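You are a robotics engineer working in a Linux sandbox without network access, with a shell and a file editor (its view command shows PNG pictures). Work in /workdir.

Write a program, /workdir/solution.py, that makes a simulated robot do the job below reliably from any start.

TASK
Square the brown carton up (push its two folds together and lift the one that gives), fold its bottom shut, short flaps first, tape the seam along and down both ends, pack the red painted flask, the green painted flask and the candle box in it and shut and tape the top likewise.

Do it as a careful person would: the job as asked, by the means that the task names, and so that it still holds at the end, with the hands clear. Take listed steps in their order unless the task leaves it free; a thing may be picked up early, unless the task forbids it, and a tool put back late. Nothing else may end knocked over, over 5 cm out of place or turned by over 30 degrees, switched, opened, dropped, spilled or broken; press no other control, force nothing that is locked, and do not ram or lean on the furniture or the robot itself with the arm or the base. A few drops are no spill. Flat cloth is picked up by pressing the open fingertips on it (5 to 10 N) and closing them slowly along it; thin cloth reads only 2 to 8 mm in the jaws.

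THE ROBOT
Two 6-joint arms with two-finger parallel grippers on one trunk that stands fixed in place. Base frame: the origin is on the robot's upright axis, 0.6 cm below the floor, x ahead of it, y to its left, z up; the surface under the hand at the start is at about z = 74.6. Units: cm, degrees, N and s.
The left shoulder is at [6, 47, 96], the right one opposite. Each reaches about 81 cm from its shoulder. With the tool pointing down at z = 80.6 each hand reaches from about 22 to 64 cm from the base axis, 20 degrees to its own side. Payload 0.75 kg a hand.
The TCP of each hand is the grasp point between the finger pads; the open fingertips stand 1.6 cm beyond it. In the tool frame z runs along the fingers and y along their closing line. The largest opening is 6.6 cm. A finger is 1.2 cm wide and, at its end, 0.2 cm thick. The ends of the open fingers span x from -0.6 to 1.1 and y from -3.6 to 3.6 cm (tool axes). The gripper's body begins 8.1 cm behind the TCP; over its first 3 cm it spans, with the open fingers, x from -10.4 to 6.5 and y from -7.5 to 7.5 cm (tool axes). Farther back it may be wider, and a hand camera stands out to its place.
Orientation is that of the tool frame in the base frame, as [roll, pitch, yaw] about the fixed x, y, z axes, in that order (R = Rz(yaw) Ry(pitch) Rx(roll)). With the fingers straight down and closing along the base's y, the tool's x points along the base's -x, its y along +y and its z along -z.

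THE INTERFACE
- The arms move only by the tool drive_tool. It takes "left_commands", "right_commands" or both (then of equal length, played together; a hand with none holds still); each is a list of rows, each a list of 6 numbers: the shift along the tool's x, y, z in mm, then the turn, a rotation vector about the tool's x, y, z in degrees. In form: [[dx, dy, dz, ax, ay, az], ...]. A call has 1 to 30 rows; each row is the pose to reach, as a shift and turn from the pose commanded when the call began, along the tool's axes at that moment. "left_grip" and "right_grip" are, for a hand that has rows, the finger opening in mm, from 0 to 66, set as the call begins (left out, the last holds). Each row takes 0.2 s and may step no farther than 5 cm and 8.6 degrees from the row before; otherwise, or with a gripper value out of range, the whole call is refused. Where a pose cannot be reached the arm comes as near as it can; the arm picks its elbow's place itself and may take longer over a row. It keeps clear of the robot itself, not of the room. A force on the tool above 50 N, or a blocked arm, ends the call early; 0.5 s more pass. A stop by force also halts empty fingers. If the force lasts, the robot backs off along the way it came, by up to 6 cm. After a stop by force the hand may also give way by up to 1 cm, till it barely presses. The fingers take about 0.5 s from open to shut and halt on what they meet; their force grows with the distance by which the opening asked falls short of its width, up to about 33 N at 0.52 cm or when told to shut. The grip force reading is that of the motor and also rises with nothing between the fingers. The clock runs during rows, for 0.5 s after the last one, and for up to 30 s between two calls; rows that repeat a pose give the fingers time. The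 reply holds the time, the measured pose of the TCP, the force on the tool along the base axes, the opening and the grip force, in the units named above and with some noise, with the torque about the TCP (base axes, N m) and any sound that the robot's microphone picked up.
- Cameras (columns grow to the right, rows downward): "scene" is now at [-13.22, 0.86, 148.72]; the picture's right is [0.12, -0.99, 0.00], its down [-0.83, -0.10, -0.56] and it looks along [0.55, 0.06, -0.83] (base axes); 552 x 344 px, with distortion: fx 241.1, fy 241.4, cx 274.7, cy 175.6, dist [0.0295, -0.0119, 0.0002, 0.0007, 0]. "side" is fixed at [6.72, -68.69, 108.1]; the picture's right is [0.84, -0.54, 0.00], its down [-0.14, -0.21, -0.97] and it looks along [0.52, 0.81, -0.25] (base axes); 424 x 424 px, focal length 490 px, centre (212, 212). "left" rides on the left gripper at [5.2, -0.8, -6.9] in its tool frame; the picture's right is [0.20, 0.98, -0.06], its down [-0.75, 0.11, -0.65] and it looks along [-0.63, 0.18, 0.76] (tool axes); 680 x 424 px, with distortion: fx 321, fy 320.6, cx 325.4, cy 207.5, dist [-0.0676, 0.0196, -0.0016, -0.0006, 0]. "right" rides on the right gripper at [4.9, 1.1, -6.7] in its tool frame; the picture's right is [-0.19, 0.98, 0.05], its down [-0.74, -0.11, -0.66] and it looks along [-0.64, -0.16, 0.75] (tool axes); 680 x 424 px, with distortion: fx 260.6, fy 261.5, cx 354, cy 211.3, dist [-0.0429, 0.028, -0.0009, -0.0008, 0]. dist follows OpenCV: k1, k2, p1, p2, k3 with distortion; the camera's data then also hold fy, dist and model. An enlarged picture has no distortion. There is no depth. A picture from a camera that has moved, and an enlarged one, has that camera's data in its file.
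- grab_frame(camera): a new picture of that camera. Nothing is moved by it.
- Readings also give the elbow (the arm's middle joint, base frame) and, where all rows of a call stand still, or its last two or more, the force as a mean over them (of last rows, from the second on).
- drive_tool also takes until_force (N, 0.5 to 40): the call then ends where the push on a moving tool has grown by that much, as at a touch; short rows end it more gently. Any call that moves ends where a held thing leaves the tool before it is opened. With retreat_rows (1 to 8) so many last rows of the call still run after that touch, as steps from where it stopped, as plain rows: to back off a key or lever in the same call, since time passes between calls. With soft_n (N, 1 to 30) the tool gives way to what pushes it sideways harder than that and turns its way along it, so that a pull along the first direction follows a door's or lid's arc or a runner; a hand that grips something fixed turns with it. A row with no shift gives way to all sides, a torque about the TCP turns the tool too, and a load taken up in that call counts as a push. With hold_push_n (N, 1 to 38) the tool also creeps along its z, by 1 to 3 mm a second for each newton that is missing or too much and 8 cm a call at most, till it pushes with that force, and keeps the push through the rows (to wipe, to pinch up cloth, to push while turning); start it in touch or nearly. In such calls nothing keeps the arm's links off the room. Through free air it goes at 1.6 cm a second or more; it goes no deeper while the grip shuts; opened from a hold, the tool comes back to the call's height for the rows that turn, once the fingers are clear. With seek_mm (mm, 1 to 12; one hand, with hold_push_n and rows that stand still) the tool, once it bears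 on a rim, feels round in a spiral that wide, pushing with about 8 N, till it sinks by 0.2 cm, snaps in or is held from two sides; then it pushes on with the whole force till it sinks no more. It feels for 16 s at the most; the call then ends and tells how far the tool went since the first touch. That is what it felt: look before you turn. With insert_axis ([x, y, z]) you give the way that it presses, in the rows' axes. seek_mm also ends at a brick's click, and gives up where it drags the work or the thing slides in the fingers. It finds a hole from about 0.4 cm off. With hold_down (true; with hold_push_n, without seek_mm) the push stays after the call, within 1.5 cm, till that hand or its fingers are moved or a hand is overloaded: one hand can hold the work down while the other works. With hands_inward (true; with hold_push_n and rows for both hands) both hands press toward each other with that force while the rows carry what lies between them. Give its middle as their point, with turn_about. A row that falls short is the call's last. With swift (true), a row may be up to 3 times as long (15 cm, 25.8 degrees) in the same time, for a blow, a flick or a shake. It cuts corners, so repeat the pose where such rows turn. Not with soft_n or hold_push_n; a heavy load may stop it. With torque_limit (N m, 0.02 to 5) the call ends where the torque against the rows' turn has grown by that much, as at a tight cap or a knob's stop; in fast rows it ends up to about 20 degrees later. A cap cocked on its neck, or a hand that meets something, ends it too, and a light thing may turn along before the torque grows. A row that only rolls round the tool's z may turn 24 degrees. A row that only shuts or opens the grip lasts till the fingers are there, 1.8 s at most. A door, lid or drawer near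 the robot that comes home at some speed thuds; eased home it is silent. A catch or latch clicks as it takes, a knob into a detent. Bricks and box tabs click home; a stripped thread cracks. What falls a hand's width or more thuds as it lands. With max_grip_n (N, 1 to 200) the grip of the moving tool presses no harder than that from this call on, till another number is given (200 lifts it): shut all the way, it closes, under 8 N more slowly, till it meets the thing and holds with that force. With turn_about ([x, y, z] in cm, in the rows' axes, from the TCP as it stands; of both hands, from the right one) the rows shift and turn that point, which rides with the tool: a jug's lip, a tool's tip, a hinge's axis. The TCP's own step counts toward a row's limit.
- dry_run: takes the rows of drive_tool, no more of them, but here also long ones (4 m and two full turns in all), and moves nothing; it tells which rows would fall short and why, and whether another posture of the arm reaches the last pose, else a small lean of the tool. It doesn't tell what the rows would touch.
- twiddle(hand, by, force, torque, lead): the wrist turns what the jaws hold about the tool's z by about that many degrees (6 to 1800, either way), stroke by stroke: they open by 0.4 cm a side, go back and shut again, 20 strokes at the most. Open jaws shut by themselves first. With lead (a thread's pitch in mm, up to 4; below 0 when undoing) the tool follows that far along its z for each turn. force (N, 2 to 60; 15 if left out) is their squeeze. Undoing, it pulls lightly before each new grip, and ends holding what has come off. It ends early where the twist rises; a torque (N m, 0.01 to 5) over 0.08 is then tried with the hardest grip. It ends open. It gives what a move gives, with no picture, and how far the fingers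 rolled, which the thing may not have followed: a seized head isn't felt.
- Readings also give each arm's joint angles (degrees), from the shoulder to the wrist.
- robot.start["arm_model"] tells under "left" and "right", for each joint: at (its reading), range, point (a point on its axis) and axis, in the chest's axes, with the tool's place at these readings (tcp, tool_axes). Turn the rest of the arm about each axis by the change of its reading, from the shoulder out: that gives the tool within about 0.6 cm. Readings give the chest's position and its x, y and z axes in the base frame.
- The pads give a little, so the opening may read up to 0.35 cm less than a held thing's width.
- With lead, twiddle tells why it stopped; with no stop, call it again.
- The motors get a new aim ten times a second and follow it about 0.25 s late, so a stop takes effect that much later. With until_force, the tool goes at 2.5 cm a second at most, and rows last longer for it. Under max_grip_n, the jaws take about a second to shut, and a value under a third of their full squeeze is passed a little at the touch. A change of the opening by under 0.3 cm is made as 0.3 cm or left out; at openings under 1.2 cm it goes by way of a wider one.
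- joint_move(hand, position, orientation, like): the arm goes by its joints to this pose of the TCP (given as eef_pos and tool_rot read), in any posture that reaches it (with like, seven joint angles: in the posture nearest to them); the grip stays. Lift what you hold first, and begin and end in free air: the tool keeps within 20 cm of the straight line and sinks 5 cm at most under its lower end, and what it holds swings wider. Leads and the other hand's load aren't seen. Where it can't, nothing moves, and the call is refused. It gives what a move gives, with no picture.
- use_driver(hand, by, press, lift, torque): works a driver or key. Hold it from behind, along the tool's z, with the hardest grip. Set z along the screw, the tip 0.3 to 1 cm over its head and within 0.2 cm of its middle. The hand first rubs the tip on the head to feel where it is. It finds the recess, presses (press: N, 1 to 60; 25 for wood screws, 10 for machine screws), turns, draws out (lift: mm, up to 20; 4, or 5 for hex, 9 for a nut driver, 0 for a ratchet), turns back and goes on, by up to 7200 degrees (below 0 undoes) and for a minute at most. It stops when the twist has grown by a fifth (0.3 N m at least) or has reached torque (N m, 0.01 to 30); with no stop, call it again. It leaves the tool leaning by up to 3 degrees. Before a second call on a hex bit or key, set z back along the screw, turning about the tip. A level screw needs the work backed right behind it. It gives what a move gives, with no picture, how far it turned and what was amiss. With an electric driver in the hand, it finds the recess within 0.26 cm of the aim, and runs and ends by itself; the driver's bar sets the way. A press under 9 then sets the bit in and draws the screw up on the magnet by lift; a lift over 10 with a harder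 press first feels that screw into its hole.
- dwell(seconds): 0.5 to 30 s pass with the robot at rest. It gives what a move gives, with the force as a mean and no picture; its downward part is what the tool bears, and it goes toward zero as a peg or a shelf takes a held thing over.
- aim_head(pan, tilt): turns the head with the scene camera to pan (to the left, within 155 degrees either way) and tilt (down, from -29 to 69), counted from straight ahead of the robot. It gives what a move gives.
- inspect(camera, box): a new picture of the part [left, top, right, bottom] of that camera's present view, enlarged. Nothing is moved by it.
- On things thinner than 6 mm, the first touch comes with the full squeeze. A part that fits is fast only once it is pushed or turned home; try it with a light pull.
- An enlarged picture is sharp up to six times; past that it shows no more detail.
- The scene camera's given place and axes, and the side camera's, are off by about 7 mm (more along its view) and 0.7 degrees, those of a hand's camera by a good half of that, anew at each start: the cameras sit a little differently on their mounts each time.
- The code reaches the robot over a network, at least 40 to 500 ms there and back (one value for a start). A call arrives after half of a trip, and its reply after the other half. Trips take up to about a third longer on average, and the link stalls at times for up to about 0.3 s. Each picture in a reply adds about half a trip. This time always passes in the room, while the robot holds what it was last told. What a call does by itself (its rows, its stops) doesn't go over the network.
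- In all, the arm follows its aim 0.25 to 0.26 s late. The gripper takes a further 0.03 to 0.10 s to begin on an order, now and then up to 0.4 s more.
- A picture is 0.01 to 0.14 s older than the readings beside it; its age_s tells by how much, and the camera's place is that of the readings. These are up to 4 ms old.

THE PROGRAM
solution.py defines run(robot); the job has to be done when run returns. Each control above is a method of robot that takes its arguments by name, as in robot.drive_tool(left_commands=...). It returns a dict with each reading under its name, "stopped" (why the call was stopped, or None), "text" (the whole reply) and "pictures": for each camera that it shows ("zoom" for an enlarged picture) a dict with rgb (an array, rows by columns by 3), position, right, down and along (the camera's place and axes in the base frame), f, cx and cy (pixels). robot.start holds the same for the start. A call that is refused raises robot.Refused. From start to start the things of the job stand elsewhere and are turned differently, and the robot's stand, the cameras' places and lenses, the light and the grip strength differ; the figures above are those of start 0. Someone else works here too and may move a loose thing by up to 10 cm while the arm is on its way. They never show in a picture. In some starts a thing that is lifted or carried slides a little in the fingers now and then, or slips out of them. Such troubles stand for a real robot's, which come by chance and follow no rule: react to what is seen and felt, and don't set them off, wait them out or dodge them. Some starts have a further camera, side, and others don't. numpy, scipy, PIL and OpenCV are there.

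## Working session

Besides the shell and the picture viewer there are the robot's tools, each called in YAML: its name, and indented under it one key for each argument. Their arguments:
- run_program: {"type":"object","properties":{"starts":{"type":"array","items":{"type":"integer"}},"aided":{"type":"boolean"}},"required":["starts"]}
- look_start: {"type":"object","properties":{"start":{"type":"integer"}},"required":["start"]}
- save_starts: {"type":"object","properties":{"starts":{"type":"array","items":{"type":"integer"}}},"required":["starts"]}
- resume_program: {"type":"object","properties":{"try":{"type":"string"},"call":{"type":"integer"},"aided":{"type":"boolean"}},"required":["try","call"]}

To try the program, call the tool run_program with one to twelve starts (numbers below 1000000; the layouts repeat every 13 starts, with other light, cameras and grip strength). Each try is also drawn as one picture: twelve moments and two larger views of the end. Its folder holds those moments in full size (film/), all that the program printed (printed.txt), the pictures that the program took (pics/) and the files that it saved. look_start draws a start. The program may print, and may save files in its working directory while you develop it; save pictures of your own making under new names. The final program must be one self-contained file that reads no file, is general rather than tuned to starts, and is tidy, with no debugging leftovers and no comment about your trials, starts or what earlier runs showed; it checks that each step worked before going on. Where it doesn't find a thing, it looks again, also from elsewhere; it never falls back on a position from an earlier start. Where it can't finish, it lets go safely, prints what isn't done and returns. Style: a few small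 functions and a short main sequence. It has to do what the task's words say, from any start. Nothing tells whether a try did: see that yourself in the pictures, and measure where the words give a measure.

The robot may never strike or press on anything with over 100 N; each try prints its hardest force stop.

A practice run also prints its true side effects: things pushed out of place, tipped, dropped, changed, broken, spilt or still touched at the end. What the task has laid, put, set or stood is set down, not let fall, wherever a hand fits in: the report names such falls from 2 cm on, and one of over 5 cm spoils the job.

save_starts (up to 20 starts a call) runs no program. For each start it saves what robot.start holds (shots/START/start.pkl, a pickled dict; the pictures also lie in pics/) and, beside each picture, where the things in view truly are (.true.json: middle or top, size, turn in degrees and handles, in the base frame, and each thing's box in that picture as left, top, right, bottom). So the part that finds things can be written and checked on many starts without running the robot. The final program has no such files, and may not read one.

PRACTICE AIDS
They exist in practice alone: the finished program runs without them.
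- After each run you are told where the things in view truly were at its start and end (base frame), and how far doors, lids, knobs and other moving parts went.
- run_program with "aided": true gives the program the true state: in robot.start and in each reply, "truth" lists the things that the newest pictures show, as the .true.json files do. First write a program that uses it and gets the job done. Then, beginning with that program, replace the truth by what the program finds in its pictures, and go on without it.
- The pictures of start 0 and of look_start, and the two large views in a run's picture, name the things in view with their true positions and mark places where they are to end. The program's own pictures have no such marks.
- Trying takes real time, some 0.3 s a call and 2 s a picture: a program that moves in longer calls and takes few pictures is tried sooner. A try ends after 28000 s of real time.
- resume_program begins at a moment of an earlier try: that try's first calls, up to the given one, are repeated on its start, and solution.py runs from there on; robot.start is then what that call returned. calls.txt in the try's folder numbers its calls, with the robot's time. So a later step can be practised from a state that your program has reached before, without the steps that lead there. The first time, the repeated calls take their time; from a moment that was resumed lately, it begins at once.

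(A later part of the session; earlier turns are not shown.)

```bash
cd /workdir; cat src/a_base.py
```

```text
from functools import partial

import cv2
import numpy as np
from scipy.ndimage import gaussian_filter1d, map_coordinates
from scipy.optimize import least_squares
from scipy.spatial.transform import Rotation

# ---------------------------------------------------------------- geometry (cm, degrees, N)

X, Y, Z = np.eye(3)
NONE = np.zeros(3)
DOWN = np.diag([-1., 1, -1])
TIP = 1.6  # fingertips beyond the TCP
inv, norm = np.linalg.inv, np.linalg.norm


class Failed(Exception):
    """A step could not be done."""


def cosd(a):
    return np.cos(np.radians(a))


def sind(a):
    return np.sin(np.radians(a))


def wrap(a, period=360):
    return (a + period / 2) % period - period / 2


def heading(v):
    return np.degrees(np.arctan2(v[1], v[0]))


def rot(axis, a):
    return cv2.Rodrigues(np.radians(a) / norm(axis) * np.asarray(axis, float))[0]


def rotvec(R):
    return Rotation.from_matrix(R).as_rotvec(degrees=True)


def turned(v):
    return cv2.Rodrigues(np.radians(np.asarray(v, float)))[0]


def pose(p=NONE, R=np.eye(3)):
    T = np.eye(4)
    T[:3, :3], T[:3, 3] = R, p
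    return T


def place(T, points):
    return np.asarray(points, float) @ T[:3, :3].T + T[:3, 3]


def shift(T, d):
    return pose(d) @ T


def blend(A, B, k):
    return pose(A[:3, 3] + k * (B - A)[:3, 3], A[:3, :3] @ turned(k * rotvec(A[:3, :3].T @ B[:3, :3])))


def tips(frame, p, toward, tilt, roll=0):
    """TCP pose with the fingertips at p of a frame, pointing toward a heading, tilted from straight down."""
    return frame @ pose(p, rot(Z, toward) @ rot(Y, -tilt) @ DOWN @ rot(Z, roll)) @ pose(-TIP * Z)


# ---------------------------------------------------------------- the arms

SIDE = {"left": 1, "right": -1}
SHOULDER = {hand: np.array([6, 47 * s, 96.]) for hand, s in SIDE.items()}
UPPER, FORE, PALM, KINK = 30.58, 30., 20., 11.25
LOW = np.array([-175, -104, 22, -175, -105, -175.])
HIGH = np.array([175, 70, 178, 175, 126, 175.])
PLAY = np.array([.12, .84, .52, .27, .27, .25])  # how far friction leaves each joint behind
SAG = np.array([0, .6, .45, .65, .4, 0])  # droop for 30 cm of lever
STIFF = np.array([130, 400, 400, 120, 120, 15.])  # N cm a degree


def chain(hand, q):
    """TCP pose for six joint angles, and a point and the axis of each joint."""
    s, S = SIDE[hand], SHOULDER[hand]
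    A = rot(Z, -s * q[0])
    E = S + UPPER * (A @ rot(Y, q[1] + KINK))[:, 2]
    C = A @ rot(Y, q[1] + q[2])
    W = E + FORE * C[:, 2]
    D = C @ rot(Z, -s * q[3])
    G = D @ rot(Y, q[4]) @ rot(Z, -s * q[5])
    axes = [-s * Z, A[:, 1], A[:, 1], -s * C[:, 2], D[:, 1], -s * G[:, 2]]
    return pose(W + PALM * G[:, 2], G), np.array([S, S, E, W, W, W]), np.array(axes)


def forward(hand, q):
    return chain(hand, q)[0]


def inverse(hand, T, flip=False):
    """Joint angles for a TCP pose; flip takes the posture with the wrist bent the other way."""
    s = SIDE[hand]
    w = T[:3, 3] - PALM * T[:3, 2] - SHOULDER[hand]
    d = min(norm(w), UPPER + FORE - .01)
    rise = np.degrees(np.arctan2(norm(w[:2]), w[2]) - np.arccos((UPPER**2 + d * d - FORE**2) / (2 * UPPER * d)))
    bend = 180 - np.degrees(np.arccos((UPPER**2 + FORE**2 - d * d) / (2 * UPPER * FORE)))
    M = (rot(Z, heading(w)) @ rot(Y, rise + bend)).T @ T[:3, :3]
    a, b, c = heading(M[:, 2]), np.degrees(np.arccos(np.clip(M[2, 2], -1, 1))), heading([-M[2, 0], M[2, 1]])
    if flip:
        a, b, c = wrap(a + 180), -b, wrap(c + 180)
    return np.array([-s * heading(w), rise - KINK, bend + KINK, -s * a, b, -s * c])


def leeway(hand, way, flip):
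    """Degrees by which a row of poses keeps off the joint limits and off the straight wrist."""
    Q = np.array([inverse(hand, T, flip) for T in way])
    if len(Q) > 1 and abs(np.diff(Q, axis=0)).max() > 150:
        return -99.
    return min((Q - LOW).min(), (HIGH - Q).min(), abs(Q[:, 4]).min() - 5)


def best_leeway(hand, way):
    return max(leeway(hand, way, False), leeway(hand, way, True))


def stretch(hand, T):
    """Measure of the arm's weight on its shoulder at a pose."""
    points = chain(hand, inverse(hand, T))[1] - SHOULDER[hand]
    return norm(points[3, :2]) + .6 * norm(points[2, :2])


class Arm:
    """What is known of one arm and what it was last told."""

    def __init__(self, hand):
        self.hand = hand
        self.zero = np.zeros(6)  # true minus read joint angles
        self.play = np.zeros(6)  # side of its friction band that each joint is on
        self.force, self.point = NONE, TIP * Z  # push on the work, and where on the tool it acts
        self.load, self.middle = 0., NONE  # weight carried, and where on the tool it acts
        self.goal = self.sent = None

    def command(self, q):
        """Pose to ask for so that the soft joints end up at q while they bear their loads."""
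        q = q - self.zero
        T, points, axes = chain(self.hand, q)

        def torque(at, force):
            return (np.cross(at - points, force) * axes).sum(1)

        mass = np.array([(T[:3, 3] + points[3]) / 2] * 3 + [T[:3, 3]] * 3)
        loads = torque(place(T, self.point), self.force) + torque(place(T, self.middle), self.load * Z)
        q = q + SAG * torque(mass, Z) / 30 + loads / STIFF + self.play * PLAY
        return forward(self.hand, q.clip(LOW + 1, HIGH - 1))


class Arms:
    """Moves the hands through true poses, making up for joint offsets, friction and give."""

    def __init__(self, robot):
        self.robot, self.heard = robot, []
        self.arm = {hand: Arm(hand) for hand in SIDE}
        self.now = robot.dwell(seconds=.5)
        for hand in SIDE:
            self.restart(hand)
            self.anchor(hand)

    def read(self, hand):
        return np.delete(self.now[hand + "_joint angles"], 2)

    def at(self, hand):
        return forward(hand, self.read(hand) + self.arm[hand].zero)

    def goal(self, hand):
        return forward(hand, self.arm[hand].goal)

    def miss(self, hand):
        """From where the working point of the tool should be to where it is."""
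        return place(self.at(hand) - self.goal(hand), self.arm[hand].point)

    def opening(self, hand):
        return self.now[hand + "_grip_width"]

    def restart(self, hand):
        """Go on from where the hand has stopped."""
        arm = self.arm[hand]
        arm.force, arm.play = NONE, np.zeros(6)
        arm.goal, arm.sent = self.read(hand) + arm.zero, forward(hand, self.read(hand))

    def anchor(self, hand):
        """Give the present goal as an absolute pose, so that later rows count from a known one."""
        arm = self.arm[hand]
        T = arm.command(arm.goal)
        angles = Rotation.from_matrix(T[:3, :3]).as_euler("xyz", degrees=True)
        self.now = self.robot.joint_move(hand=hand, position=T[:3, 3].tolist(), orientation=angles.tolist(),
                                         like=np.insert(arm.goal - arm.zero, 2, 0).tolist())
        arm.sent = T

    def drive(self, rows, **options):
        """Play rows of (joint angles, push) for one hand or both."""
        count = max(map(len, rows.values()))
        for first in range(0, count, 30):
            for hand, way in rows.items():
                arm, commands = self.arm[hand], []
                back = inv(arm.sent)
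                for i in range(first, min(first + 30, count)):
                    q, arm.force = way[min(i, len(way) - 1)]
                    arm.play = np.clip(arm.play + np.clip((q - arm.goal) / .1, -1.4, 1.4), -1, 1)
                    arm.goal, arm.sent = q, arm.command(q)
                    step = back @ arm.sent
                    commands.append([*map(float, 10 * step[:3, 3]), *map(float, rotvec(step[:3, :3]))])
                options[hand + "_commands"] = commands
            self.now = self.robot.drive_tool(**options)
            self.heard += [line for line in self.now["text"].splitlines() if line.startswith("heard")]
            if self.now["stopped"]:
                for hand in rows:
                    self.restart(hand)
                raise Failed(f"the arm was stopped: {self.now['stopped']}")

    def move(self, left=None, right=None, step=2., turn=5., push=None, hold=0, **options):
        """Go in straight lines through one pose or a list; push gives a hand's force, for all or for each."""
        ways = {h: np.reshape(w, (-1, 4, 4)) for h, w in (("left", left), ("right", right)) if w is not None}
        forces = {h: np.reshape((push or {}).get(h, NONE), (-1, 3)) for h in ways}
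        last = {h: (self.goal(h), self.arm[h].force) for h in ways}
        rows = {h: [] for h in ways}
        for i in range(max(map(len, ways.values()))):
            aims = {h: (ways[h][:i + 1][-1], forces[h][:i + 1][-1]) for h in ways}
            count = 1
            for h, (T, force) in aims.items():
                change = inv(last[h][0]) @ T
                length = norm(change[:3, 3]) + norm(force - last[h][1]) / 4
                count = max(count, int(np.ceil(max(length / step, norm(rotvec(change[:3, :3])) / turn))))
            for h, (T, force) in aims.items():
                for k in np.linspace(0, 1, count + 1)[1:]:
                    q = inverse(h, blend(last[h][0], T, k), self.arm[h].goal[4] < 0)
                    rows[h].append((q, last[h][1] + k * (force - last[h][1])))
            last = aims
        self.drive({h: way + way[-1:] * hold for h, way in rows.items()}, **options)

    def sweep(self, hand, T, flip, point, step):
        """Rows that take a point of the tool straight to its place in T while the wrist joints turn evenly."""
        start, end = self.arm[hand].goal, inverse(hand, T, flip)
        a, b = place(self.goal(hand), point), place(T, point)
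        count = int(max(norm(b - a) / step, abs(end - start).max() / (3 * step))) + 1
        while True:
            way = [start]
            for k in np.linspace(0, 1, count + 1)[1:]:
                q = start + k * (end - start)
                for _ in range(8):
                    now, points, axes = chain(hand, q)
                    J = np.radians(np.cross(axes[:3], place(now, point) - points[:3])).T
                    miss = a + k * (b - a) - place(now, point)
                    q[:3] += np.linalg.solve(J.T @ J + 1e-3 * np.eye(3), J.T @ miss)
                    q[2] = max(q[2], min(LOW[2] + 6, start[2], end[2]))
                way.append(q)
            turns = [forward(hand, q)[:3, :3] for q in way]
            if max(norm(rotvec(A.T @ B)) for A, B in zip(turns, turns[1:])) < 6.5:
                return [(q, NONE) for q in way[1:]]
            count += count // 4 + 1

    def fly(self, left=None, right=None, step=3., point=NONE, **options):
        """Go through free air to the first of some poses, in the posture that suits them all."""
        rows = {}
        for hand, way in (("left", left), ("right", right)):
            if way is not None:
                way = np.reshape(way, (-1, 4, 4))
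                flip = leeway(hand, way, False) < min(15, leeway(hand, way, True) - 1)
                rows[hand] = self.sweep(hand, way[0], flip, point, step)
        self.drive(rows, **options)
        for hand in rows:
            if (abs(self.read(hand) + self.arm[hand].zero - self.arm[hand].goal) > [2, 4, 6, 20, 20, 20]).any():
                self.anchor(hand)

    def grip(self, hand, mm, **options):
        self.drive({hand: [(self.arm[hand].goal, self.arm[hand].force)] * 4}, **{hand + "_grip": mm}, **options)

    def park(self, *hands, **options):
        """Take the hands out of the head camera's view of the work."""
        self.fly(**{h: pose([32, 40 * SIDE[h], 108], DOWN) for h in hands}, **options)
```

```bash
cd /workdir; cat src/c_square.py src/d_job.py
```

```text
# ---------------------------------------------------------------- squaring up

FLAT = .62  # the middle of the flat carton over the table


def lying(shear):
    """Middle of the carton in the frame that it had when flat, once it is opened by shear."""
    return pose([7.5 * (cosd(shear) - 1), 0, 7.5 * (sind(shear) - sind(2))])


def lying_shape(shear, up=0.):
    return [(brown, place(lying(shear), carton(shear)) + up * Z)]


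def roomy_place(eyes, flat):
    """A pose near by for the flat carton, square to the robot and with room for the fingers at both folds."""
    view = eyes.scene(flat[:3, 3], 30)
    busy = np.float32(np.nan_to_num(brown(view)) + green(view) > .5)
    cv2.fillConvexPoly(busy, cv2.convexHull(np.int32(view.project(place(flat, 1.03 * np.vstack(carton(2)))))), 0)
    needs = np.vstack([block(np.linspace(-a, a, 50), np.linspace(-b, b, 12), [0]) for a, b in ((18, 12.5), (23.5, 5))])
    wish = np.array([np.clip(flat[0, 3] - 2, 38, 43), -11, flat[2, 3]])

    def at(change):
        return pose(wish + change * [1, 1, 0], rot(Z, change[2] - 90))

    def cost(change):
        return np.nansum(sample(busy, view.project(place(at(change), needs)))) + norm(change / [2, 3, 8])**2

    return at(min(block(range(-1, 7), range(-8, 9), range(-15, 16, 5)), key=cost))


def slide_flat(arms, flat, goal):
    """Drag the flat carton over the table under the fingertips of both hands."""
    def hands(frame, up=0.):
        return tips(frame, [-13, -5, .25 + up], 40, 13), tips(frame, [12, -5, .4 + up], 120, 13)

    press = {"left": -5 * Z, "right": -4 * Z}
    arms.fly(*zip(hands(flat, 8), hands(goal)), left_grip=50, right_grip=50)
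    arms.move(*hands(flat, 1))
    arms.move(*hands(flat), push=press, step=.5)
    arms.move(*zip(*(hands(blend(flat, goal, k)) for k in (.25, .5, .75, 1))), push=press, step=.7)
    dbg('slid')
    arms.move(*zip(hands(goal), hands(goal, 2)), step=.7)
    arms.move(*hands(goal, 10))
    arms.park(*SIDE)


def at_folds(flat, first, a, gap=0., up=(0, 0)):
    """Both hands' poses with the carton opened from first to a: the left fingers push a fold, a right pad the other."""
    frame = flat @ pose([7 * (cosd(min(first, 90)) - cosd(min(a, 90))) - 17.5, 0, -FLAT])
    tilt, lean, z = (np.interp(a, [45, 90], ends) for ends in ([25, 40], [12, 3], [.1, 2]))
    stop = [z * cosd(a) - BOARD * sind(a) - .6 * cosd(tilt) - gap, 0, z + up[0]]
    fold = [20 + 15 * cosd(a) - 3.3 * cosd(lean) + gap, 0, BOARD + 15 * sind(a) + 3.3 * sind(lean) + up[1]]
    return tips(frame, stop, 0, tilt), tips(frame, fold, 180, lean, 90)


def push_folds(arms, flat, first, last, up):
    """Push the folds together and lift the right one, on past square by as much as the card springs back."""
    hands, u = partial(at_folds, flat, first), flat[:3, 0]

    def squeeze(angles, force, step=.4):
        down = np.interp(angles, [45, 90], [0, 8])[:, None] * Z
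        arms.move(*zip(*(hands(a, 0, (0, up * (a < 40))) for a in angles)), step=step,
                  push={"left": force * u, "right": -force * u - down})
        dbg(f'sq {angles[-1]:.0f} {force}')
        return norm(place(arms.at("left"), [-.6, 0, TIP]) - place(arms.at("right"), [0, -3.3, TIP]))

    arms.fly(*zip(hands(first, 1, (10 + first / 8, 10)), hands(90)), left_grip=50, right_grip=66)
    arms.move(*hands(first, 1, (2, 2)))
    arms.move(*zip(hands(first, 1, (0, up)), hands(first, 0, (0, up))), step=.5)
    if first < 10:
        squeeze([first], 7)
        flat_length = squeeze([11], 7)
        squeeze([11], 17)
        if squeeze([28], 8) > flat_length - .55:
            squeeze([2], 5)
            raise Failed("the carton did not give")
    squeeze(np.linspace(np.clip(first, 28, 90) if first < 10 else first, 90, 7), 6, .7)
    arms.move(*hands(90, 1), push={"right": -9 * Z - 3 * u}, step=.7)
    arms.move(left=hands(90, 9, (16, 0))[0])
    arms.park("left")
    dbg('left away')
    arms.move(right=[hands(a)[1] for a in np.linspace(90, last, 6)], push={"right": -9 * Z - 2 * u}, step=.6)
    dbg('over')
    arms.move(right=[hands(a)[1] for a in np.linspace(last, 88, 6)], push={"right": -2 * Z}, step=.8)
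    arms.move(right=hands(88, 1, (0, 6))[1], step=1.)
    arms.park("right")

# ---------------------------------------------------------------- the job

UP, SPLAYED, SHUT, SPRUNG = (90, 0, 0, 0), (90, -51, 0, 0), (90, 90, 90, 90), (90, 52, 52, 60)
ITEMS = {"green flask": (partial(flask_shape, green), 2.2, 5.7), "red flask": (partial(flask_shape, red), 2.2, 5.7),
         "candle box": (candles_shape, 2.05, 4.5)}  # shape, height of its middle, width
SLOTS = (-6.2, 0, 30), (.4, 0, 10), (-2.8, 3.2, 20)


def box_shape(under, shear, right, left, ends):
    """The standing carton in its box frame, by the angles of its walls and upper flaps."""
    return [(brown, place(pose(-WALL / 2 * Z, rot(X, 90)), carton(shear, (right, ends, left, ends), [under] * 4)))]


class Job:
    """The steps of the job; each looks first, and can be begun again after it failed."""

    def __init__(self, robot):
        self.arms = Arms(robot)
        self.eyes = Eyes(self.arms)
        self.flat = self.spot = self.box = self.gun_home = None
        self.height = ON_FLAPS

    def on_table(self, x, y, z):
        return pose([x, y, self.spot[2, 3] + z])

    def see_lying(self, *shears):
        self.flat, (shear,) = self.eyes.find("carton", lying_shape, self.flat, 18, 42, np.c_[list(shears)], [10])
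        return shear

    def see_box(self, *states):
        shape = partial(box_shape, 0 if self.height == ON_FLAPS else 90)
        self.box, angles = self.eyes.find("box", shape, self.box, 17, 42, states, [4, 8, 8, 3])
        return angles

    def see_gun(self):
        return self.eyes.find("tape gun", gun_shape, self.on_table(46, -42, 2.9), 19)[0]

    def survey(self):
        self.arms.park(*SIDE, left_grip=66, right_grip=66)
        ahead = pose([43, -11, 74.6 + FLAT], rot(Z, -90))
        flat, (_, up) = self.eyes.find("carton", lying_shape, ahead, 18, 60, [(2, 0)], [.1, 2])
        self.flat = self.eyes.calibrate(shift(flat, up * Z))
        x = np.clip(self.flat[0, 3] - 4, 36, 41)
        self.spot = pose([x, -3.3, self.flat[2, 3] - FLAT], rot(Z, np.interp(x, [36, 41], [150, 147])))
        self.gun_home = self.see_gun()

    def square(self):
        shear, last, heights = self.see_lying(2, 25, 55, 85), 138, [.1, .25, -.1]
        for _ in range(7):
            goal = roomy_place(self.eyes, self.flat) if shear < 10 else self.flat
            if norm(spread(inv(goal) @ self.flat) / [2, 2.5, 1, 1, 1, 8]) > 1:
                slide_flat(self.arms, self.flat, goal)
                shear = self.see_lying(2)
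            else:
                push_folds(self.arms, self.flat, max(shear, 2), last, heights[self.tries % 3])
                shear = self.see_lying(85, 55, 25, 2)
                last += min(90 - shear, 10)
            if shear > 83:
                return
        raise Failed("the carton does not stay square")

    def stand(self):
        shear = self.see_lying(88)
        stand_up(self.arms, self.flat @ lying(shear), self.spot)
        self.box = shift(self.spot, self.height * Z)

    def centre(self, *states):
        """Look at the box, and bring it back to where both hands reach it well if it has strayed."""
        for _ in range(3):
            angles, aim = self.see_box(*states), shift(self.spot, self.height * Z)
            if norm(spread(inv(aim) @ self.box) / [2, 2, 1, 1, 1, 6]) < 1:
                return angles
            roll = 0 if self.height == ON_FLAPS else 180
            carry_box(self.arms, *(shift(T, (8.4 - self.height) * Z) for T in (self.box, aim)), roll, roll)
        return self.see_box(*states)

    def shut(self):
        angles = self.centre(UP, SPLAYED, SPRUNG)
        fold_short_flaps(self.arms, self.box)
        fold_long_flaps(self.arms, self.box, 15 - min(angles[1], 0))
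        self.arms.park("right")
        if min(self.see_box(SHUT, SPRUNG)[1:3]) < 75:
            raise Failed("the flaps are not down")
        take_gun(self.arms, self.see_gun())
        tape_seam(self.arms, self.box)
        put_gun_back(self.arms, self.gun_home)
        self.arms.park("right")
        if min(self.see_box(SHUT, SPRUNG)[1:3]) < 75:
            raise Failed("the tape does not hold the flaps")

    def turn_over(self):
        self.centre(SHUT)
        carry_box(self.arms, shift(self.box, -8.3 * Z), shift(self.spot, (8.3 + BOARD / 2) * Z), 0, 180)
        self.height = ON_BOTTOM
        self.box = shift(self.spot, self.height * Z)

    def open_top(self):
        self.centre(UP, SPLAYED)
        splay_flap(self.arms, self.box)

    def pack(self, name, slot):
        shape, height, width = ITEMS[name]
        self.centre(SPLAYED)
        item, (size,) = self.eyes.find(name, shape, self.on_table(47, 25, height), 8, 180, [[0]], [.06])
        pick_item(self.arms, item, width * (1 + size))
        put_item(self.arms, self.box, *slot)
        items_in(self.box)
        self.arms.park("left")

    def steps(self):
        return [("find the carton", self.survey), ("square it up", self.square), ("stand it up", self.stand),
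                ("shut and tape the bottom", self.shut), ("turn it over", self.turn_over), ("open the top", self.open_top),
                *((f"pack the {name}", partial(self.pack, name, slot)) for name, slot in zip(ITEMS, SLOTS)),
                ("shut and tape the top", self.shut)]
```

```bash
cd /workdir; cat src/c_steps.py
```

```text
# ---------------------------------------------------------------- shutting and taping

GUN_GRIP = pose([-4.6, -1.87, .4], rot(Y, -27) @ DOWN)
ROLLER = np.array([14.5, -5.2, .1])
HOLD_DOWN = 18


def flap_axes(side, a):
    """Directions along a flap that is folded in by a, and out of its outer face."""
    return Z * cosd(a) - side * sind(a), side * cosd(a) + Z * sind(a)


def on_flap(side, a, r, off=BOARD / 2):
    """Point of the box frame r from a flap's crease and off its middle plane."""
    along, out = flap_axes(side, a)
    return np.r_[side[:2] * HALF, -.35 * abs(side[0])] + r * along + off * out


def fold_short_flaps(arms, box):
    """Both hands push the short flaps in; the right one's open fingers end up holding both."""
    def left(a, off=.6, up=0, r=6.2, aside=2):
        return tips(box, on_flap(X, a, r, off) + [0, aside, up], 180, 52)

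    def right(a, off=BOARD / 2, up=0):
        p = on_flap(-X, a, 6.6, off) + [3.3, 2, up]
        return tips(box, p, -90, np.interp(p[2], [0, 7], [0, 14]))

    def forces(side, angles):
        return [-box[:3, :3] @ flap_axes(side, a)[1] * min(4, a / 5) for a in angles]

    arms.fly([left(0, 2.5, 7), left(95)], [right(0, 2.5, 4), right(90)], left_grip=0, right_grip=66)
    arms.move(left(0, 2.5), right(0, 2.5), step=1.)
    A = [0, 12, 25, 38, 50]
    arms.move([left(a) for a in A], [right(a) for a in A], step=.5, push={"left": forces(X, A), "right": forces(-X, A)})
    dbg('short 50')
    A = [65, 80, 100]
    arms.move(left=[left(a) for a in A], step=.7, push={"left": forces(X, A)})
    arms.move(left=[left(70), left(40), left(40, r=5, aside=-1)], step=1.2)
    A = [60, 80, 95]
    arms.move(left=[left(a, r=5, aside=-1) for a in A], step=.7, push={"left": forces(X, A)})
    dbg('reseat')
    A = [65, 80, 90]
    arms.move(right=[right(a) for a in A], step=.7, push={"right": forces(-X, A)})
    dbg('short 90')
    arms.move(left=shift(left(95, up=3, r=5, aside=-1), 9 * box[:3, 0]), right=right(90), push={"right": -6 * Z}, step=1.2)


def brace(box, s, tilt, a=90, off=BOARD / 2):
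    """Pose of the open left hand with one fingertip on the left flap and, once that is flat, one on its wall."""
    p = on_flap(-Y, a, 6.6 * cosd(tilt) - BOARD, off) + [s, -3.3 * cosd(tilt), -3.3 * sind(tilt)]
    return tips(box, p, 90, tilt, 90)


def straddle(box, s, up=0., a=90):
    """Pose of the open left hand with one fingertip on the left flap and, once that is flat, one on the right."""
    return tips(box, on_flap(-Y, a, HALF[1] - 3.3 + (90 - a) / 30) + [s, 3.3, up], 180, 12)


def pinch(box, a, s=6.5, slant=60):
    """Pose of the left hand holding the left flap, leaning toward the near end."""
    along, out = flap_axes(-Y, a)
    z = -X * sind(slant) - along * cosd(slant)
    return box @ pose(on_flap(-Y, a, 5.8, 0) + s * X, np.c_[np.cross(out, z), out, z])


def take_flap(arms, hand, way):
    """Pinch a flap at the first of some poses."""
    arms.fly(**{hand: [way[0] @ pose(-8 * Z), *way], hand + "_grip": 45})
    arms.move(**{hand: way[0]}, step=1.)
    arms.grip(hand, 0)
    if not .12 < arms.opening(hand) < .8:
        raise Failed("the fingers missed the flap")


def leave_flap(arms, hand):
    arms.grip(hand, 30)
    arms.move(**{hand: arms.goal(hand) @ pose(-8 * Z)})


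def fold_long_flaps(arms, box, splay=15):
    """The left hand folds its flap over the held short ones, the right hand the other; the left one holds both."""
    def left(*angle):
        return brace(box, 7, 42, *angle)

    def right(a, away=0):
        return tips(box, on_flap(Y, a, 6.4 - abs(a) / 45, .6) + [2, away, 0], -80, 55)

    R = box[:3, :3]
    take_flap(arms, "left", [pinch(box, 0), pinch(box, 62)])
    A = [15, 30, 45, 62]
    arms.move(left=[pinch(box, a) for a in A], push={"left": [-4 * R @ sum(flap_axes(-Y, a)) for a in A]}, step=.7)
    dbg('long 1')
    arms.move(left=pinch(box, 36), step=.7)
    leave_flap(arms, "left")
    arms.fly(left=[shift(left(15, 2), 7 * R[:, 0]), left(90)], left_grip=66)
    arms.move(left=left(15, 2))
    A = [30, 45, 60, 75, 90]
    arms.move(left=[left(a) for a in A], push={"left": [(30 - a) / 8 * R @ flap_axes(-Y, a)[1] for a in A]}, step=.7)
    arms.move(left=left(90), push={"left": -12 * Z}, step=.7)
    dbg('long 1 flat')
    arms.move(right=tips(box, [-3, 2, 10], -90, 20))
    outside = right(-splay, splay / 17)
    arms.fly(right=[shift(outside, (4 + splay / 10) * Z), outside, right(90)], right_grip=0, point=TIP * Z)
    arms.move(right=[outside, right(-splay)])
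    A = np.linspace(-splay, 90, 15)
    push = np.array([-np.clip((a + splay / 2) / 7, 0, 6) * R @ flap_axes(Y, a)[1] for a in A])
    arms.move(left(90), [right(a) for a in A], step=.6, push={"left": -push * [1, 1, 0] - 12 * Z, "right": push})
    arms.move(right=right(90), push={"right": -10 * Z})
    dbg('both flat')
    arms.move(left=[left(a) for a in (90, 70, 50, 30)] + [shift(left(30), 4 * Z)], step=1.)
    arms.fly(left=[straddle(box, 7, 3, 25), straddle(box, 7)], step=1.5, point=TIP * Z)
    dbg('over')
    A = [25, 45, 60, 75, 90]
    arms.move(left=[straddle(box, 7, 0, a) for a in A], push={"left": [(25 - a) / 10 * Z for a in A]}, step=.7)
    arms.move(left=straddle(box, 7), push={"left": -HOLD_DOWN * Z})
    dbg('straddle')
    arms.move(right=shift(right(90), R @ [-4, 9, 7]), step=1.2)


def gun_at(box, s, z, lean):
    """TCP pose with the roller's axis at s along the seam and z over the creases, the gun leaning forward."""
    R = rot(Y, lean) @ np.c_[-Z, -X, Y]
    return box @ pose([s, 0, z] - R @ ROLLER, R) @ GUN_GRIP


def take_gun(arms, gun):
    G = gun @ GUN_GRIP
    arms.fly(right=[shift(G, 12 * Z), G], right_grip=50)
    arms.move(right=shift(G, 3 * Z))
    arms.move(right=shift(G, .3 * Z), step=.7)
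    arms.grip("right", 0)
    arm = arms.arm["right"]
    arm.load, arm.middle, arm.point = 5, np.array([-4, 1.9, 2]), place(inv(GUN_GRIP), ROLLER)
    arms.move(right=shift(G, 4 * Z), step=.8)
    arms.move(right=shift(G, 30 * Z))


def put_gun_back(arms, gun):
    G = gun @ GUN_GRIP
    arms.fly(right=[shift(G, 34 * Z), G], step=2.)
    arms.move(right=shift(G, 4 * Z))
    arms.move(right=G, step=.6)
    arm = arms.arm["right"]
    arm.load, arm.point = 0, TIP * Z
    arms.move(right=G)
    arms.grip("right", 50)
    arms.move(right=shift(G, 12 * Z))


def roll_tape(arms, box, normal, first, last, pieces=1):
    """Roll the gun along a face, listening for the tape; gives the box frame as the roller found it."""
    on_top, R = normal[2] > 0, box[:3, :3]
    left, marks = None if on_top else arms.goal("left"), np.linspace(first, last, pieces + 1)
    for a, b in zip(marks, marks[1:]):
        for aside, harder in (0, 1), (0, 1.25), (1.3, 1.15), (-1.3, 1.15):
            frame, heard = shift(box, aside * R[:, 1]), len(arms.heard)
            force = R @ (harder * np.array([1.2, 0, -7]) if on_top else -harder * 4.6 * normal)
            push = {"right": force, "left": -.6 * force - HOLD_DOWN * Z}
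            if not arms.arm["right"].force.any():
                arms.move(right=gun_at(frame, *a), step=.6)
            arms.move(left, [gun_at(frame, *a), gun_at(frame, *b)], push=push, step=.5)
            dbg(f'roll {fm(b)} {aside} miss {fm(R.T@arms.miss("right"))} F {real_force():.1f}', False)
            if norm(arms.miss("right")) > 3:
                raise Failed("the tape gun caught on the box")
            if any("rip" in sound for sound in arms.heard[heard:]):
                break
            arms.move(left, [gun_at(frame, *b)] + [gun_at(shift(frame, R @ normal), *p) for p in (b, a)],
                      push={"left": -HOLD_DOWN * Z}, step=.8)
        else:
            raise Failed("the tape did not stick")
        box = frame
    felt = shift(box, R @ normal * (arms.miss("right") @ R @ normal))
    arms.move(left, gun_at(felt, *last), push={"left": -HOLD_DOWN * Z}, step=.6)
    return felt


def tape_seam(arms, box):
    """One strip from the far end wall along the seam and down the near one, while the left hand holds the box."""
    def hover(*points):
        arms.move(right=[gun_at(felt, *p) for p in points], step=.8)

    def lift_left():
        arms.move(left=[shift(arms.goal("left"), box[:3, :3] @ d) for d in (NONE, 2 * Z, [2, -2, 6])], step=1.2)
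        arms.park("left")

    end, top, foot, felt = HALF[0] + BOARD / 2 + 1.2, BOARD / 2 + 1.2, -3.9, box
    along, ahead = -15, 60
    back = next((a for a in range(-42, -20, 2) if stretch("right", gun_at(box, -end, foot, a)) < 65), -20)
    arms.fly(right=[gun_at(box, *p) for p in [(-end - 3, 5, along), (-end, foot, back), (9, top, along)]], step=2.)
    hover((-end - 2, foot, back))
    felt = roll_tape(arms, felt, -X, (-end, foot, back), (-end, .4, back))
    hover((-end - .5, .4, back), (-end - .5, top + 1.5, along), (-8.3, top + 1.5, along))
    felt = roll_tape(arms, felt, Z, (-8.3, top, along), (.3, top, along), 3)
    lift_left()
    felt = roll_tape(arms, felt, Z, (.3, top, along), (8.5, top, along), 3)
    hover((9, top + 1.5, along))
    arms.drive({"right": arms.sweep("right", gun_at(felt, end + 1.2, top + 1, ahead), True, arms.arm["right"].point, 1.)})
    hover((end + 1.2, -.8, ahead))
    dbg('corner')
    hold = tips(box, [3, -3.5, BOARD / 2], 165, 14)
    arms.fly(left=[shift(hold, 6 * Z), hold])
    arms.move(left=[hold] * 2, push={"left": [NONE, -HOLD_DOWN * Z]}, step=.8)
    felt = roll_tape(arms, felt, X, (end, -.8, ahead), (end, foot - .5, ahead))
    hover((end + 2, foot, ahead))
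    lift_left()
    hover((end + 6, top + 6, 45))
    dbg('cut')


def carry_box(arms, start, end, first, last):
    """Take the box between the hands from one place to another, rolling it about the left fingertip on the way."""
    def hands(frame, a, gaps=(0, 0), up=(0, 0)):
        left, right = (shift(frame, z * Z) for z in up)
        return (tips(left, -(HALF[1] + BOARD + gaps[0]) * Y, 98, 75),
                tips(right @ pose(R=rot(Y, -a)), [0, HALF[1] + BOARD + gaps[1], 1.5], -90, 75 + a / 6, 208))

    def carry(way, step, grip=.88):
        squeeze = grip * np.array([place(right, TIP * Z) - place(left, TIP * Z) for left, right in way])
        arms.move(*zip(*way), step=step, turn=4., push={"left": squeeze, "right": -squeeze})

    lift = (7 if first != last else .5) * Z
    way = [hands(shift(blend(start, end, k), lift), first + k * (last - first)) for k in np.linspace(0, 1, 19)]
    way = [hands(start, first), *way, hands(end, last)]
    arms.fly(*zip(hands(start, first, (6, 9), (17, 17)), *way), left_grip=0, right_grip=66)
    arms.move(*zip(hands(start, first, (3, 8), (3, 3)), hands(start, first, (2, 2))))
    arms.move(*way[0], step=.7)
    carry(way[:1], .5)
    carry(way[1:2], .8)
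    dbg('lift')
    carry(way[2:-1], 1.)
    carry(way[-1:], .6)
    dbg('down')
    carry(way[-1:], .4, 0)
    arms.move(*hands(end, last, (2, 2)), step=.7)
    arms.move(*zip(hands(end, last, (3, 8), (3, 3)), hands(end, last, (7, 9), (17, 17))))
    arms.park(*SIDE)


def stand_up(arms, tube, spot):
    """Pinch the upper bottom flap of the lying tube and stand the tube at the spot, bottom up."""
    grip = pose([3, -8.3, HALF[1]], rot(Z, 20) @ np.c_[X, -Z, Y])
    end = spot @ pose((ON_FLAPS - WALL / 2) * Z, rot(X, -90))
    yaw = wrap(heading(spot[:3, 0]) - heading(tube[:3, 0]))
    a, b = tube[:3, 3] + 8 * Z, end[:3, 3] + 3 * Z
    way = [tube] + [pose(a + k * (b - a), rot(Z, k * yaw) @ tube[:3, :3] @ rot(X, -90 * min(1, 1.5 * k)))
                    for k in np.linspace(0, 1, 13)] + [end]
    grip = max((grip @ pose(R=rot(Z, a)) for a in (0, 180)), key=lambda g: best_leeway("right", [T @ g for T in way]))
    way = [T @ grip for T in way]
    before = shift(way[0], -6 * tube[:3, 1])
    arms.fly(right=[shift(before, 12 * Z), before] + way, right_grip=40)
    arms.move(right=before)
    arms.move(right=way[0], step=1.2)
    arms.grip("right", 0)
    arms.move(right=way[1], step=1.)
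    arms.move(right=way[2:-1])
    arms.move(right=shift(way[-1], .1 * Z), step=.6)
    dbg('stood')
    arms.grip("right", 25)
    arms.move(right=shift(way[-1], 8 * Z))
    arms.park("right")



def splay_flap(arms, box):
    """Bend the right flap outward, to make room for the hand that packs."""
    def right(a, off=-.6, up=0):
        return tips(box, on_flap(Y, a, 5.8, off) + [3, 0, up], -90, 0, 90)

    hold = pinch(box, 0, 3, 30)
    take_flap(arms, "left", [hold])
    arms.fly(right=[right(0, -3, 5), right(-95)], right_grip=0)
    arms.move(right=right(0, -3), step=1.)
    A = np.linspace(0, -100, 10)
    push = np.array([min(5, -a / 5) * box[:3, :3] @ flap_axes(Y, a)[1] for a in A])
    arms.move(hold, [right(a) for a in A], step=.6, push={"left": -push * [1, 1, 0] - 5 * Z, "right": push})
    dbg('splayed')
    arms.move(hold, [right(-70), right(-40), right(-40, up=6)], step=.8)
    leave_flap(arms, "left")
    arms.park(*SIDE)


def hold_item(item, down=0., roll=0):
    """TCP pose for an item; the hand may be rolled about the fingertip on the item's left."""
    side = pose(3.3 * Y + (1.6 - down) * Z)
    return item @ side @ pose(R=rot(X, -roll)) @ inv(side) @ tips(np.eye(4), [1.4, 0, 1.6 - down], 0, 10)


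def pick_item(arms, item, width):
    """One finger comes down beside the item and nudges it, so that the other just clears it."""
    item = max((item @ pose(R=rot(Z, a)) for a in (0, 180)), key=lambda T: best_leeway("left", [hold_item(T)]))
    slack = 3.3 - width / 2
    nudge, roll = (.7, 18) if slack < .8 else (0, 0)
    first, last = (item @ pose(y * Y) for y in ((nudge - slack, -nudge - slack) if roll else (0, 0)))
    arms.fly(left=[hold_item(first, -6, roll), hold_item(last)], left_grip=66)
    arms.move(left=hold_item(first, -1.5, roll))
    arms.move(left=[hold_item(first, 1.2, roll), hold_item(last, 1.2, roll)], step=.5)
    dbg('nudged')
    arms.move(left=[hold_item(last, 1.2), hold_item(last, 2.2)], step=.5, turn=3.)
    arms.grip("left", 0)
    dbg(f'gripped {arms.opening("left")}')
    arms.move(left=hold_item(last, -3), step=.8)
    dbg(f'lifted {arms.opening("left")}')


def put_item(arms, box, s, z, roll):
    """Lower the held item crosswise into the box, rolled so that the hand keeps off the end flaps."""
    def at(s, z, roll, aside=0.):
        height = z + 1.6 * cosd(roll) + 2.3 * sind(roll) - ON_BOTTOM + 2 * BOARD
        return hold_item(box @ pose([s, aside, height], rot(Y, roll) @ rot(Z, 90)), 2.2)

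    way = [at(-3.5, 18.5, 42, 1.2), at(-3, 9.5, 30, 1.2), at(-3, 8, 28), at(s, 4.3, roll), at(s, z, roll)]
    arms.fly(left=[shift(way[0], [2, 24, 0])] + way, step=2.)
    arms.move(left=way[0])
    arms.move(left=way[1:3], step=1., turn=3.)
    dbg('half in')
    arms.move(left=way[3:], step=.7, turn=3.)
    dbg('down')
    arms.grip("left", min(66, 10 * arms.opening("left") + 9))
    arms.move(left=way[-1] @ pose(-3.2 * Z), step=.7)
    arms.move(left=way[2::-1])
    dbg('out')
```

```bash
cd /workdir; cat src/b_vision.py
```

```text
# ---------------------------------------------------------------- seeing

HALF = np.array([10.18, 7.68])  # the middle planes of the carton's walls
BOARD, FLAP, WALL = .36, 7.6, 9.1
ON_FLAPS, ON_BOTTOM = WALL + FLAP, WALL + BOARD / 2  # height of the upper creases over the table


def nudge(v):
    return pose(v[:3], turned(v[3:6]))


def spread(T):
    return np.r_[T[:3, 3], rotvec(T[:3, :3])]


def camera_pose(picture):
    return pose(picture["position"], np.c_[picture["right"], picture["down"], picture["along"]])


class View:
    """A picture, freed of distortion and colour cast, with the pose of its camera."""

    def __init__(self, picture, T):
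        f, rgb = picture["f"], picture["rgb"]
        self.pose = T
        self.K = np.array([[f, 0, picture["cx"] - .5], [0, picture.get("fy") or f, picture["cy"] - .5], [0, 0, 1]])
        if picture.get("dist") is not None:
            rgb = cv2.undistort(rgb, self.K, np.array(picture["dist"], float))
        rgb = cv2.GaussianBlur(rgb.astype(np.float32), (0, 0), .8)
        self.rgb = rgb / np.median(rgb[rgb[..., 2] >= np.percentile(rgb[..., 2], 85)], axis=0)

    def project(self, points):
        p = place(inv(self.pose), points) @ self.K.T
        return p[..., :2] / np.maximum(p[..., 2:], 1)


def sample(image, at):
    return map_coordinates(image, [at[..., 1], at[..., 0]], order=1, cval=np.nan)


def ramp(value, low, high):
    return np.clip((value - low) / (high - low), 0, 1)


def brown(view):
    """How much each pixel looks like card; nan where the dark robot hides the scene."""
    r, g, b = view.rgb.transpose(2, 0, 1)
    warm = (r - b) / (r + b + .08)
    robot = cv2.morphologyEx(np.uint8((r < .42) & (warm < .12)), cv2.MORPH_OPEN, np.ones((7, 7)))
    return np.where(cv2.dilate(robot, np.ones((7, 7))), np.nan, ramp(warm, .06, .2))


def block(x, y, z):
    return np.array(np.meshgrid(x, y, z), float).reshape(3, -1).T


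def outline(view, parts, gap=5):
    """Points on the outline of some convex parts, as weights of their corners, and their outward normals."""
    uv = view.project(np.vstack(parts))
    ends = np.cumsum([0] + [len(part) for part in parts])
    hulls = [a + cv2.convexHull(np.float32(uv[a:b]), returnPoints=False).ravel() for a, b in zip(ends, ends[1:])]
    first, second = np.concatenate(hulls), np.concatenate([np.roll(hull, -1) for hull in hulls])
    length = norm(uv[second] - uv[first], axis=1) + 1e-6
    normals = (uv[second] - uv[first]) @ [[0, -1], [1, 0]] / length[:, None]
    way = np.r_[0, np.cumsum(length.clip(0, 100 * gap))]
    k, side = np.modf(np.interp(np.arange(gap / 2, way[-1], gap), way, np.arange(len(way))))
    side, corners = side.astype(int), np.eye(len(uv))
    weights = corners[first[side]] * (1 - k[:, None]) + corners[second[side]] * k[:, None]
    free = np.ones(len(side), bool)
    for out in .2, 4:
        beyond = (weights @ uv + out * normals[side]) @ normals.T - (uv[first] * normals).sum(1)
        free &= np.maximum.reduceat(beyond, np.cumsum([0] + [len(h) for h in hulls[:-1]]), axis=1).min(1) > 0
    return weights[free], normals[side][free]


def search(shots, shapes, guess, reach, turns, step):
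    """Pose on the table, near a guess, at which the shapes' outlines best divide their colours from the rest."""
    steps = np.arange(-reach, reach + .01, step)
    shifts, best = block(steps, steps, [0]), (-np.inf, guess)
    for a in turns:
        T, score = pose(guess[:3, 3], rot(Z, a) @ guess[:3, :3]), 1
        for (view, colour), parts in zip(shots, shapes):
            weights, normals = outline(view, [place(T, part) for part in parts], 8)
            uv = view.project(weights @ place(T, np.vstack(parts)) + shifts[:, None])
            margin = .8 * step * view.K[0, 0] / norm(guess[:3, 3] - view.pose[:3, 3]) * normals
            contrast = np.nan_to_num(sample(colour, uv - margin) - sample(colour, uv + margin))
            score = score * np.maximum(contrast.mean(1), .01)
        if score.max() > best[0]:
            best = score.max(), shift(T, shifts[score.argmax()])
    return best[1]


def edges(view, colour, parts, width):
    """Outline points with an edge of the colour within some pixels, those edges, and how many points are in view."""
    weights, normals = outline(view, parts)
    uv, steps = view.project(weights @ np.vstack(parts)), np.linspace(-width, width, 33)
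    lines = sample(colour, uv[:, None] + steps[:, None] * normals[:, None])
    drop = np.nan_to_num(-gaussian_filter1d(lines, 2, order=1, mode="nearest", truncate=2.5))
    drop *= 40 / width * np.hypot(width / 8, 1.2)
    peak = drop * (abs(np.arange(33) - drop.argmax(1)[:, None]) < 8)
    peak = np.maximum(peak - .7 * drop.max(1, keepdims=True), 0) + 1e-9
    found, shown = drop.max(1) > .2, max(np.isfinite(lines.sum(1)).sum(), .3 * len(lines), 1)
    return weights[found], normals[found], (uv + (peak @ steps / peak.sum(1))[:, None] * normals)[found], shown


def refine(shots, model, x, scatter, widths, middle=None):
    """Parameters that lay a model's outlines on the edges in (view, colour) shots, and how well each then fits."""
    middle = x if middle is None else middle
    for width in widths:
        pairs = [(view, *edges(view, colour, parts, width)) for (view, colour), parts in zip(shots, model(x))]

        def misses(x):
            return [((view.project(weights @ np.vstack(parts)) - uv) * normals).sum(1)
                    for (view, weights, normals, uv, _), parts in zip(pairs, model(x))]

        for _ in range(3):
            trust = 1 / np.hypot(width / 4, np.concatenate(misses(x))) / 3
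            x = least_squares(lambda x: np.r_[trust * np.concatenate(misses(x)), (x - middle) / scatter], x,
                              method="lm", max_nfev=len(x) + 2).x
    return x, np.array([(abs(miss) < 1.5).sum() / pair[-1] for miss, pair in zip(misses(x), pairs)])


def carton(shear=90, top=(0, 0, 0, 0), bottom=(0, 0, 0, 0)):
    """The panels of the carton about its middle: x runs along the long walls and y toward the top flaps."""
    up, parts = 7.5 * np.array([cosd(shear), 0, sind(shear)]), []
    for i, (middle, turn) in enumerate(((-up, 0), (10 * X, shear), (up, 180), (-10 * X, 180 + shear))):
        half, height = (7.5, 4.2) if i % 2 else (10, WALL / 2)
        wall, board = pose(middle, rot(Y, -turn)) @ pose(-BOARD / 2 * Z), [-BOARD / 2, BOARD / 2]
        parts.append(place(wall, block([-half, half], [-height, height], board)))
        for end, angle in (1, top[i]), (-1, bottom[i]):
            flap = block([.3 - half, half - .3], [0, end * FLAP], board)
            parts.append(place(wall @ pose(end * height * Y, rot(X, end * angle)), flap))
    return np.array(parts)


def card(view):
    """Lit and shaded card alike against the pale table; finer than brown, but less choosy."""
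    return 0 * brown(view) + view.rgb @ [2, 0, -3]


def red(view):
    return ramp(view.rgb @ [1, -2, 1] / (view.rgb[..., 0] + .1), .15, .55)


def green(view):
    return ramp(view.rgb @ [-1, 1, 0] / (view.rgb[..., 1] + .1), -.05, .25)


def yellow(view):
    return ramp(view.rgb @ [0, 1, -1] / (view.rgb[..., 1] + .1), .3, .55)


def light(view):
    return 1.5 * np.log(view.rgb[..., 1] + .1)


def white(view):
    return 2.5 * view.rgb[..., 0].clip(.7, 1.2)


def ring(x, y, z, square=1.):
    """Corners of an oval across the x axis."""
    c = np.c_[cosd(np.arange(0, 360, 15)), sind(np.arange(0, 360, 15))]
    return np.c_[np.full(24, x), np.sign(c) * abs(c)**square * [y, z]]


def gun_shape():
    hub = ring(2.4, 3.72, 3.72)[:, ::-1] + [3.7, 1, 0]
    handle = np.vstack([ring(x, 1.05, 1.62, .3) for x in (-15, -2.35)]) + [0, -1.75, 0]
    return [(red, [hub]), (red, [handle])]


def flask_shape(paint, size=0.):
    body = np.vstack([ring(*r) for r in ((-1.1, 2.6, 1.45, .7), (2.2, 2.6, 1.45, .7), (3.2, 2.3, 1.3, .8), (4.1, 1, .9))])
    neck = np.vstack([ring(3.5, .85, .85), ring(5, .85, .85)])
    k = [1 + size, 1 + size, 1]
    return [(paint, [k * body, k * neck]), (light, [k * block([-6.1, -1.2], [-2.85, 2.85], [1.2])])]


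def candles_shape(size=0.):
    k = [1 + size, 1 + size, 1]
    return [(colour, [k * block([-4.5, 4.5], [-2.25, y], [1.6])]) for colour, y in ((yellow, -1.27), (white, 2.25))]


def locate(view, shape, guess, reach, turn, sizes=(), scatter=(), step=.6):
    """Pose and sizes of a thing on the table and how well it fits; shape(*sizes) gives its (colour, parts)."""
    colours, parts = zip(*shape(*sizes))
    shots = [(view, colour(view)) for colour in colours]
    found = search(shots, parts, guess, reach, range(-turn, turn + 1, 6), step)

    def at(x):
        return pose(found[:3, 3] + [x[0], x[1], 0], rot(Z, x[2]) @ found[:3, :3])

    def model(x):
        return [[place(at(x), part) for part in parts] for _, parts in shape(*x[3:])]

    x, share = refine(shots, model, np.r_[NONE, sizes], np.r_[2, 2, 8, scatter], (20 * step, 12 * step, 5, 3))
    return at(x), x[3:], share.min()


class Eyes:
    """The cameras, with what has been learnt about their mounts."""

    def __init__(self, arms):
        self.arms, self.robot = arms, arms.robot
        self.error = {camera: np.zeros(6) for camera in ("scene", *SIDE)}
        self.robot.aim_head(pan=0, tilt=52)
        self.wide = self.robot.grab_frame(camera="scene")["pictures"]["scene"]

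    def scene(self, centre, radius):
        """Enlarged picture from the head of what lies around a point."""
        wide = View(self.wide, camera_pose(self.wide))
        size = np.array(wide.rgb.shape[1::-1])
        half = radius * wide.K[0, 0] / norm(centre - wide.pose[:3, 3]) * size / size[1]
        box = np.clip(wide.project(centre) + [-half, half], 0, size)
        picture = self.robot.inspect(camera="scene", box=[int(v) for v in box.ravel()])["pictures"]["zoom"]
        return View(picture, wide.pose @ nudge(self.error["scene"]) @ inv(wide.pose) @ camera_pose(picture))

    def hand(self, hand):
        picture = self.robot.grab_frame(camera=hand)["pictures"][hand]
        mount = inv(forward(hand, self.arms.read(hand))) @ camera_pose(picture)
        return View(picture, self.arms.at(hand) @ mount @ nudge(self.error[hand]))

    def find(self, name, shape, guess, radius, turn=180, options=((),), scatter=()):
        """Pose and sizes of a thing within 15 cm of a guess, seen from the head or else from a hand."""
        hand, step = "left" if guess[1, 3] > 10 else "right", np.clip(radius / 16, .6, 1)
        for camera in "scene", "scene", hand:
            if camera == hand:
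                self.arms.fly(**{hand: view_poses(hand, guess[:3, 3] + 4 * Z, 1)})
            view = self.hand(hand) if camera == hand else self.scene(guess[:3, 3], radius + 10)
            T, sizes, share = max((locate(view, shape, guess, 15, turn, sizes, scatter, step) for sizes in options),
                                  key=lambda fit: fit[2])
            if camera == hand:
                self.arms.park(hand)
            else:
                view = self.scene(place(T, np.vstack(shape(*sizes)[0][1])).mean(0), radius)
                T, sizes, share = locate(view, shape, T, 0, 0, sizes, scatter, step)
            seen(name, view, shape, T, sizes, share)
            if share > .35:
                return T, sizes
        raise Failed(f"the {name} is not to be seen")

    def calibrate(self, flat):
        """Learn the joint offsets and the cameras' errors from all-round pictures of the flat carton."""
        looks = [("scene", None, self.scene(flat[:3, 3], 18))]
        for hand in SIDE:
            for T in view_poses(hand, flat[:3, 3], 10):
                self.arms.fly(**{hand: T}, step=4.)
                looks.append((hand, self.arms.read(hand), self.hand(hand)))
            self.arms.park(hand)
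        parts, head = carton(2), camera_pose(self.wide)
        scatter = np.r_[3, 3, 3, .01, .01, 5, [.7] * 6, np.tile([.8, .4, .4, 2.5, 2.5, 2.5, .35, .35, .5, .35, .35, .35], 2)]

        def model(x):
            moved, scene, *hands = x.reshape(6, 6)
            for camera, q, view in looks:
                zero, mount = hands[:2] if camera == "left" else hands[2:]
                if camera == "scene":
                    true = head @ nudge(scene) @ inv(head) @ view.pose
                else:
                    true = forward(camera, q + zero) @ inv(forward(camera, q)) @ view.pose @ nudge(mount)
                yield place(view.pose @ inv(true) @ flat @ nudge(moved), parts)

        x = 0 * scatter
        for colour, widths in (brown, (64, 40, 24, 14, 8)), (card, (5, 3)):
            x, share = refine([(view, colour(view)) for *_, view in looks], model, x, scatter, widths, 0 * scatter)
        print('# cal', fm(np.sort(share)[:5]), 'dq', fm(x[12:18]), fm(x[24:30]))
        if np.sort(share)[3] < .5 or share[0] < .5:
            raise Failed("the pictures of the flat carton do not agree")
        moved, self.error["scene"], left, self.error["left"], right, self.error["right"] = x.reshape(6, 6)
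        for hand, zero in zip(SIDE, (left, right)):
            arm = self.arms.arm[hand]
            arm.zero, arm.goal = zero, arm.goal + zero
        return flat @ nudge(moved)


def view_poses(hand, centre, count, distance=34):
    """Some widely differing TCP poses from which a hand's camera sees a point."""
    own, poses = heading(SHOULDER[hand] - centre), []
    for side, zenith, roll in block(range(-60, 61, 20), [5, 20, 35, 50], range(-150, 151, 30)):
        R = rot(Z, own + side + 180) @ rot(Y, -zenith) @ DOWN @ rot(Z, roll)
        T = pose(centre - distance * R[:, 2], R @ rot(Y, 28)) @ pose([-5, 0, 7])
        q = inverse(hand, T)
        if leeway(hand, [T], False) > 16 and 50 < q[2] < 155 and T[2, 3] > centre[2] + 16 and T[0, 3] < centre[0] + 10:
            poses.append((q, T))
    chosen = [min(poses, key=lambda p: norm(p[0][[3, 5]]))]
    while len(chosen) < count:
        chosen.append(max(poses, key=lambda p: min(norm((p[0] - q) * [2, 2, 2, 1, 1.5, .7]) for q, _ in chosen)))
    return [T for _, T in sorted(chosen, key=lambda p: p[0][5])]
```

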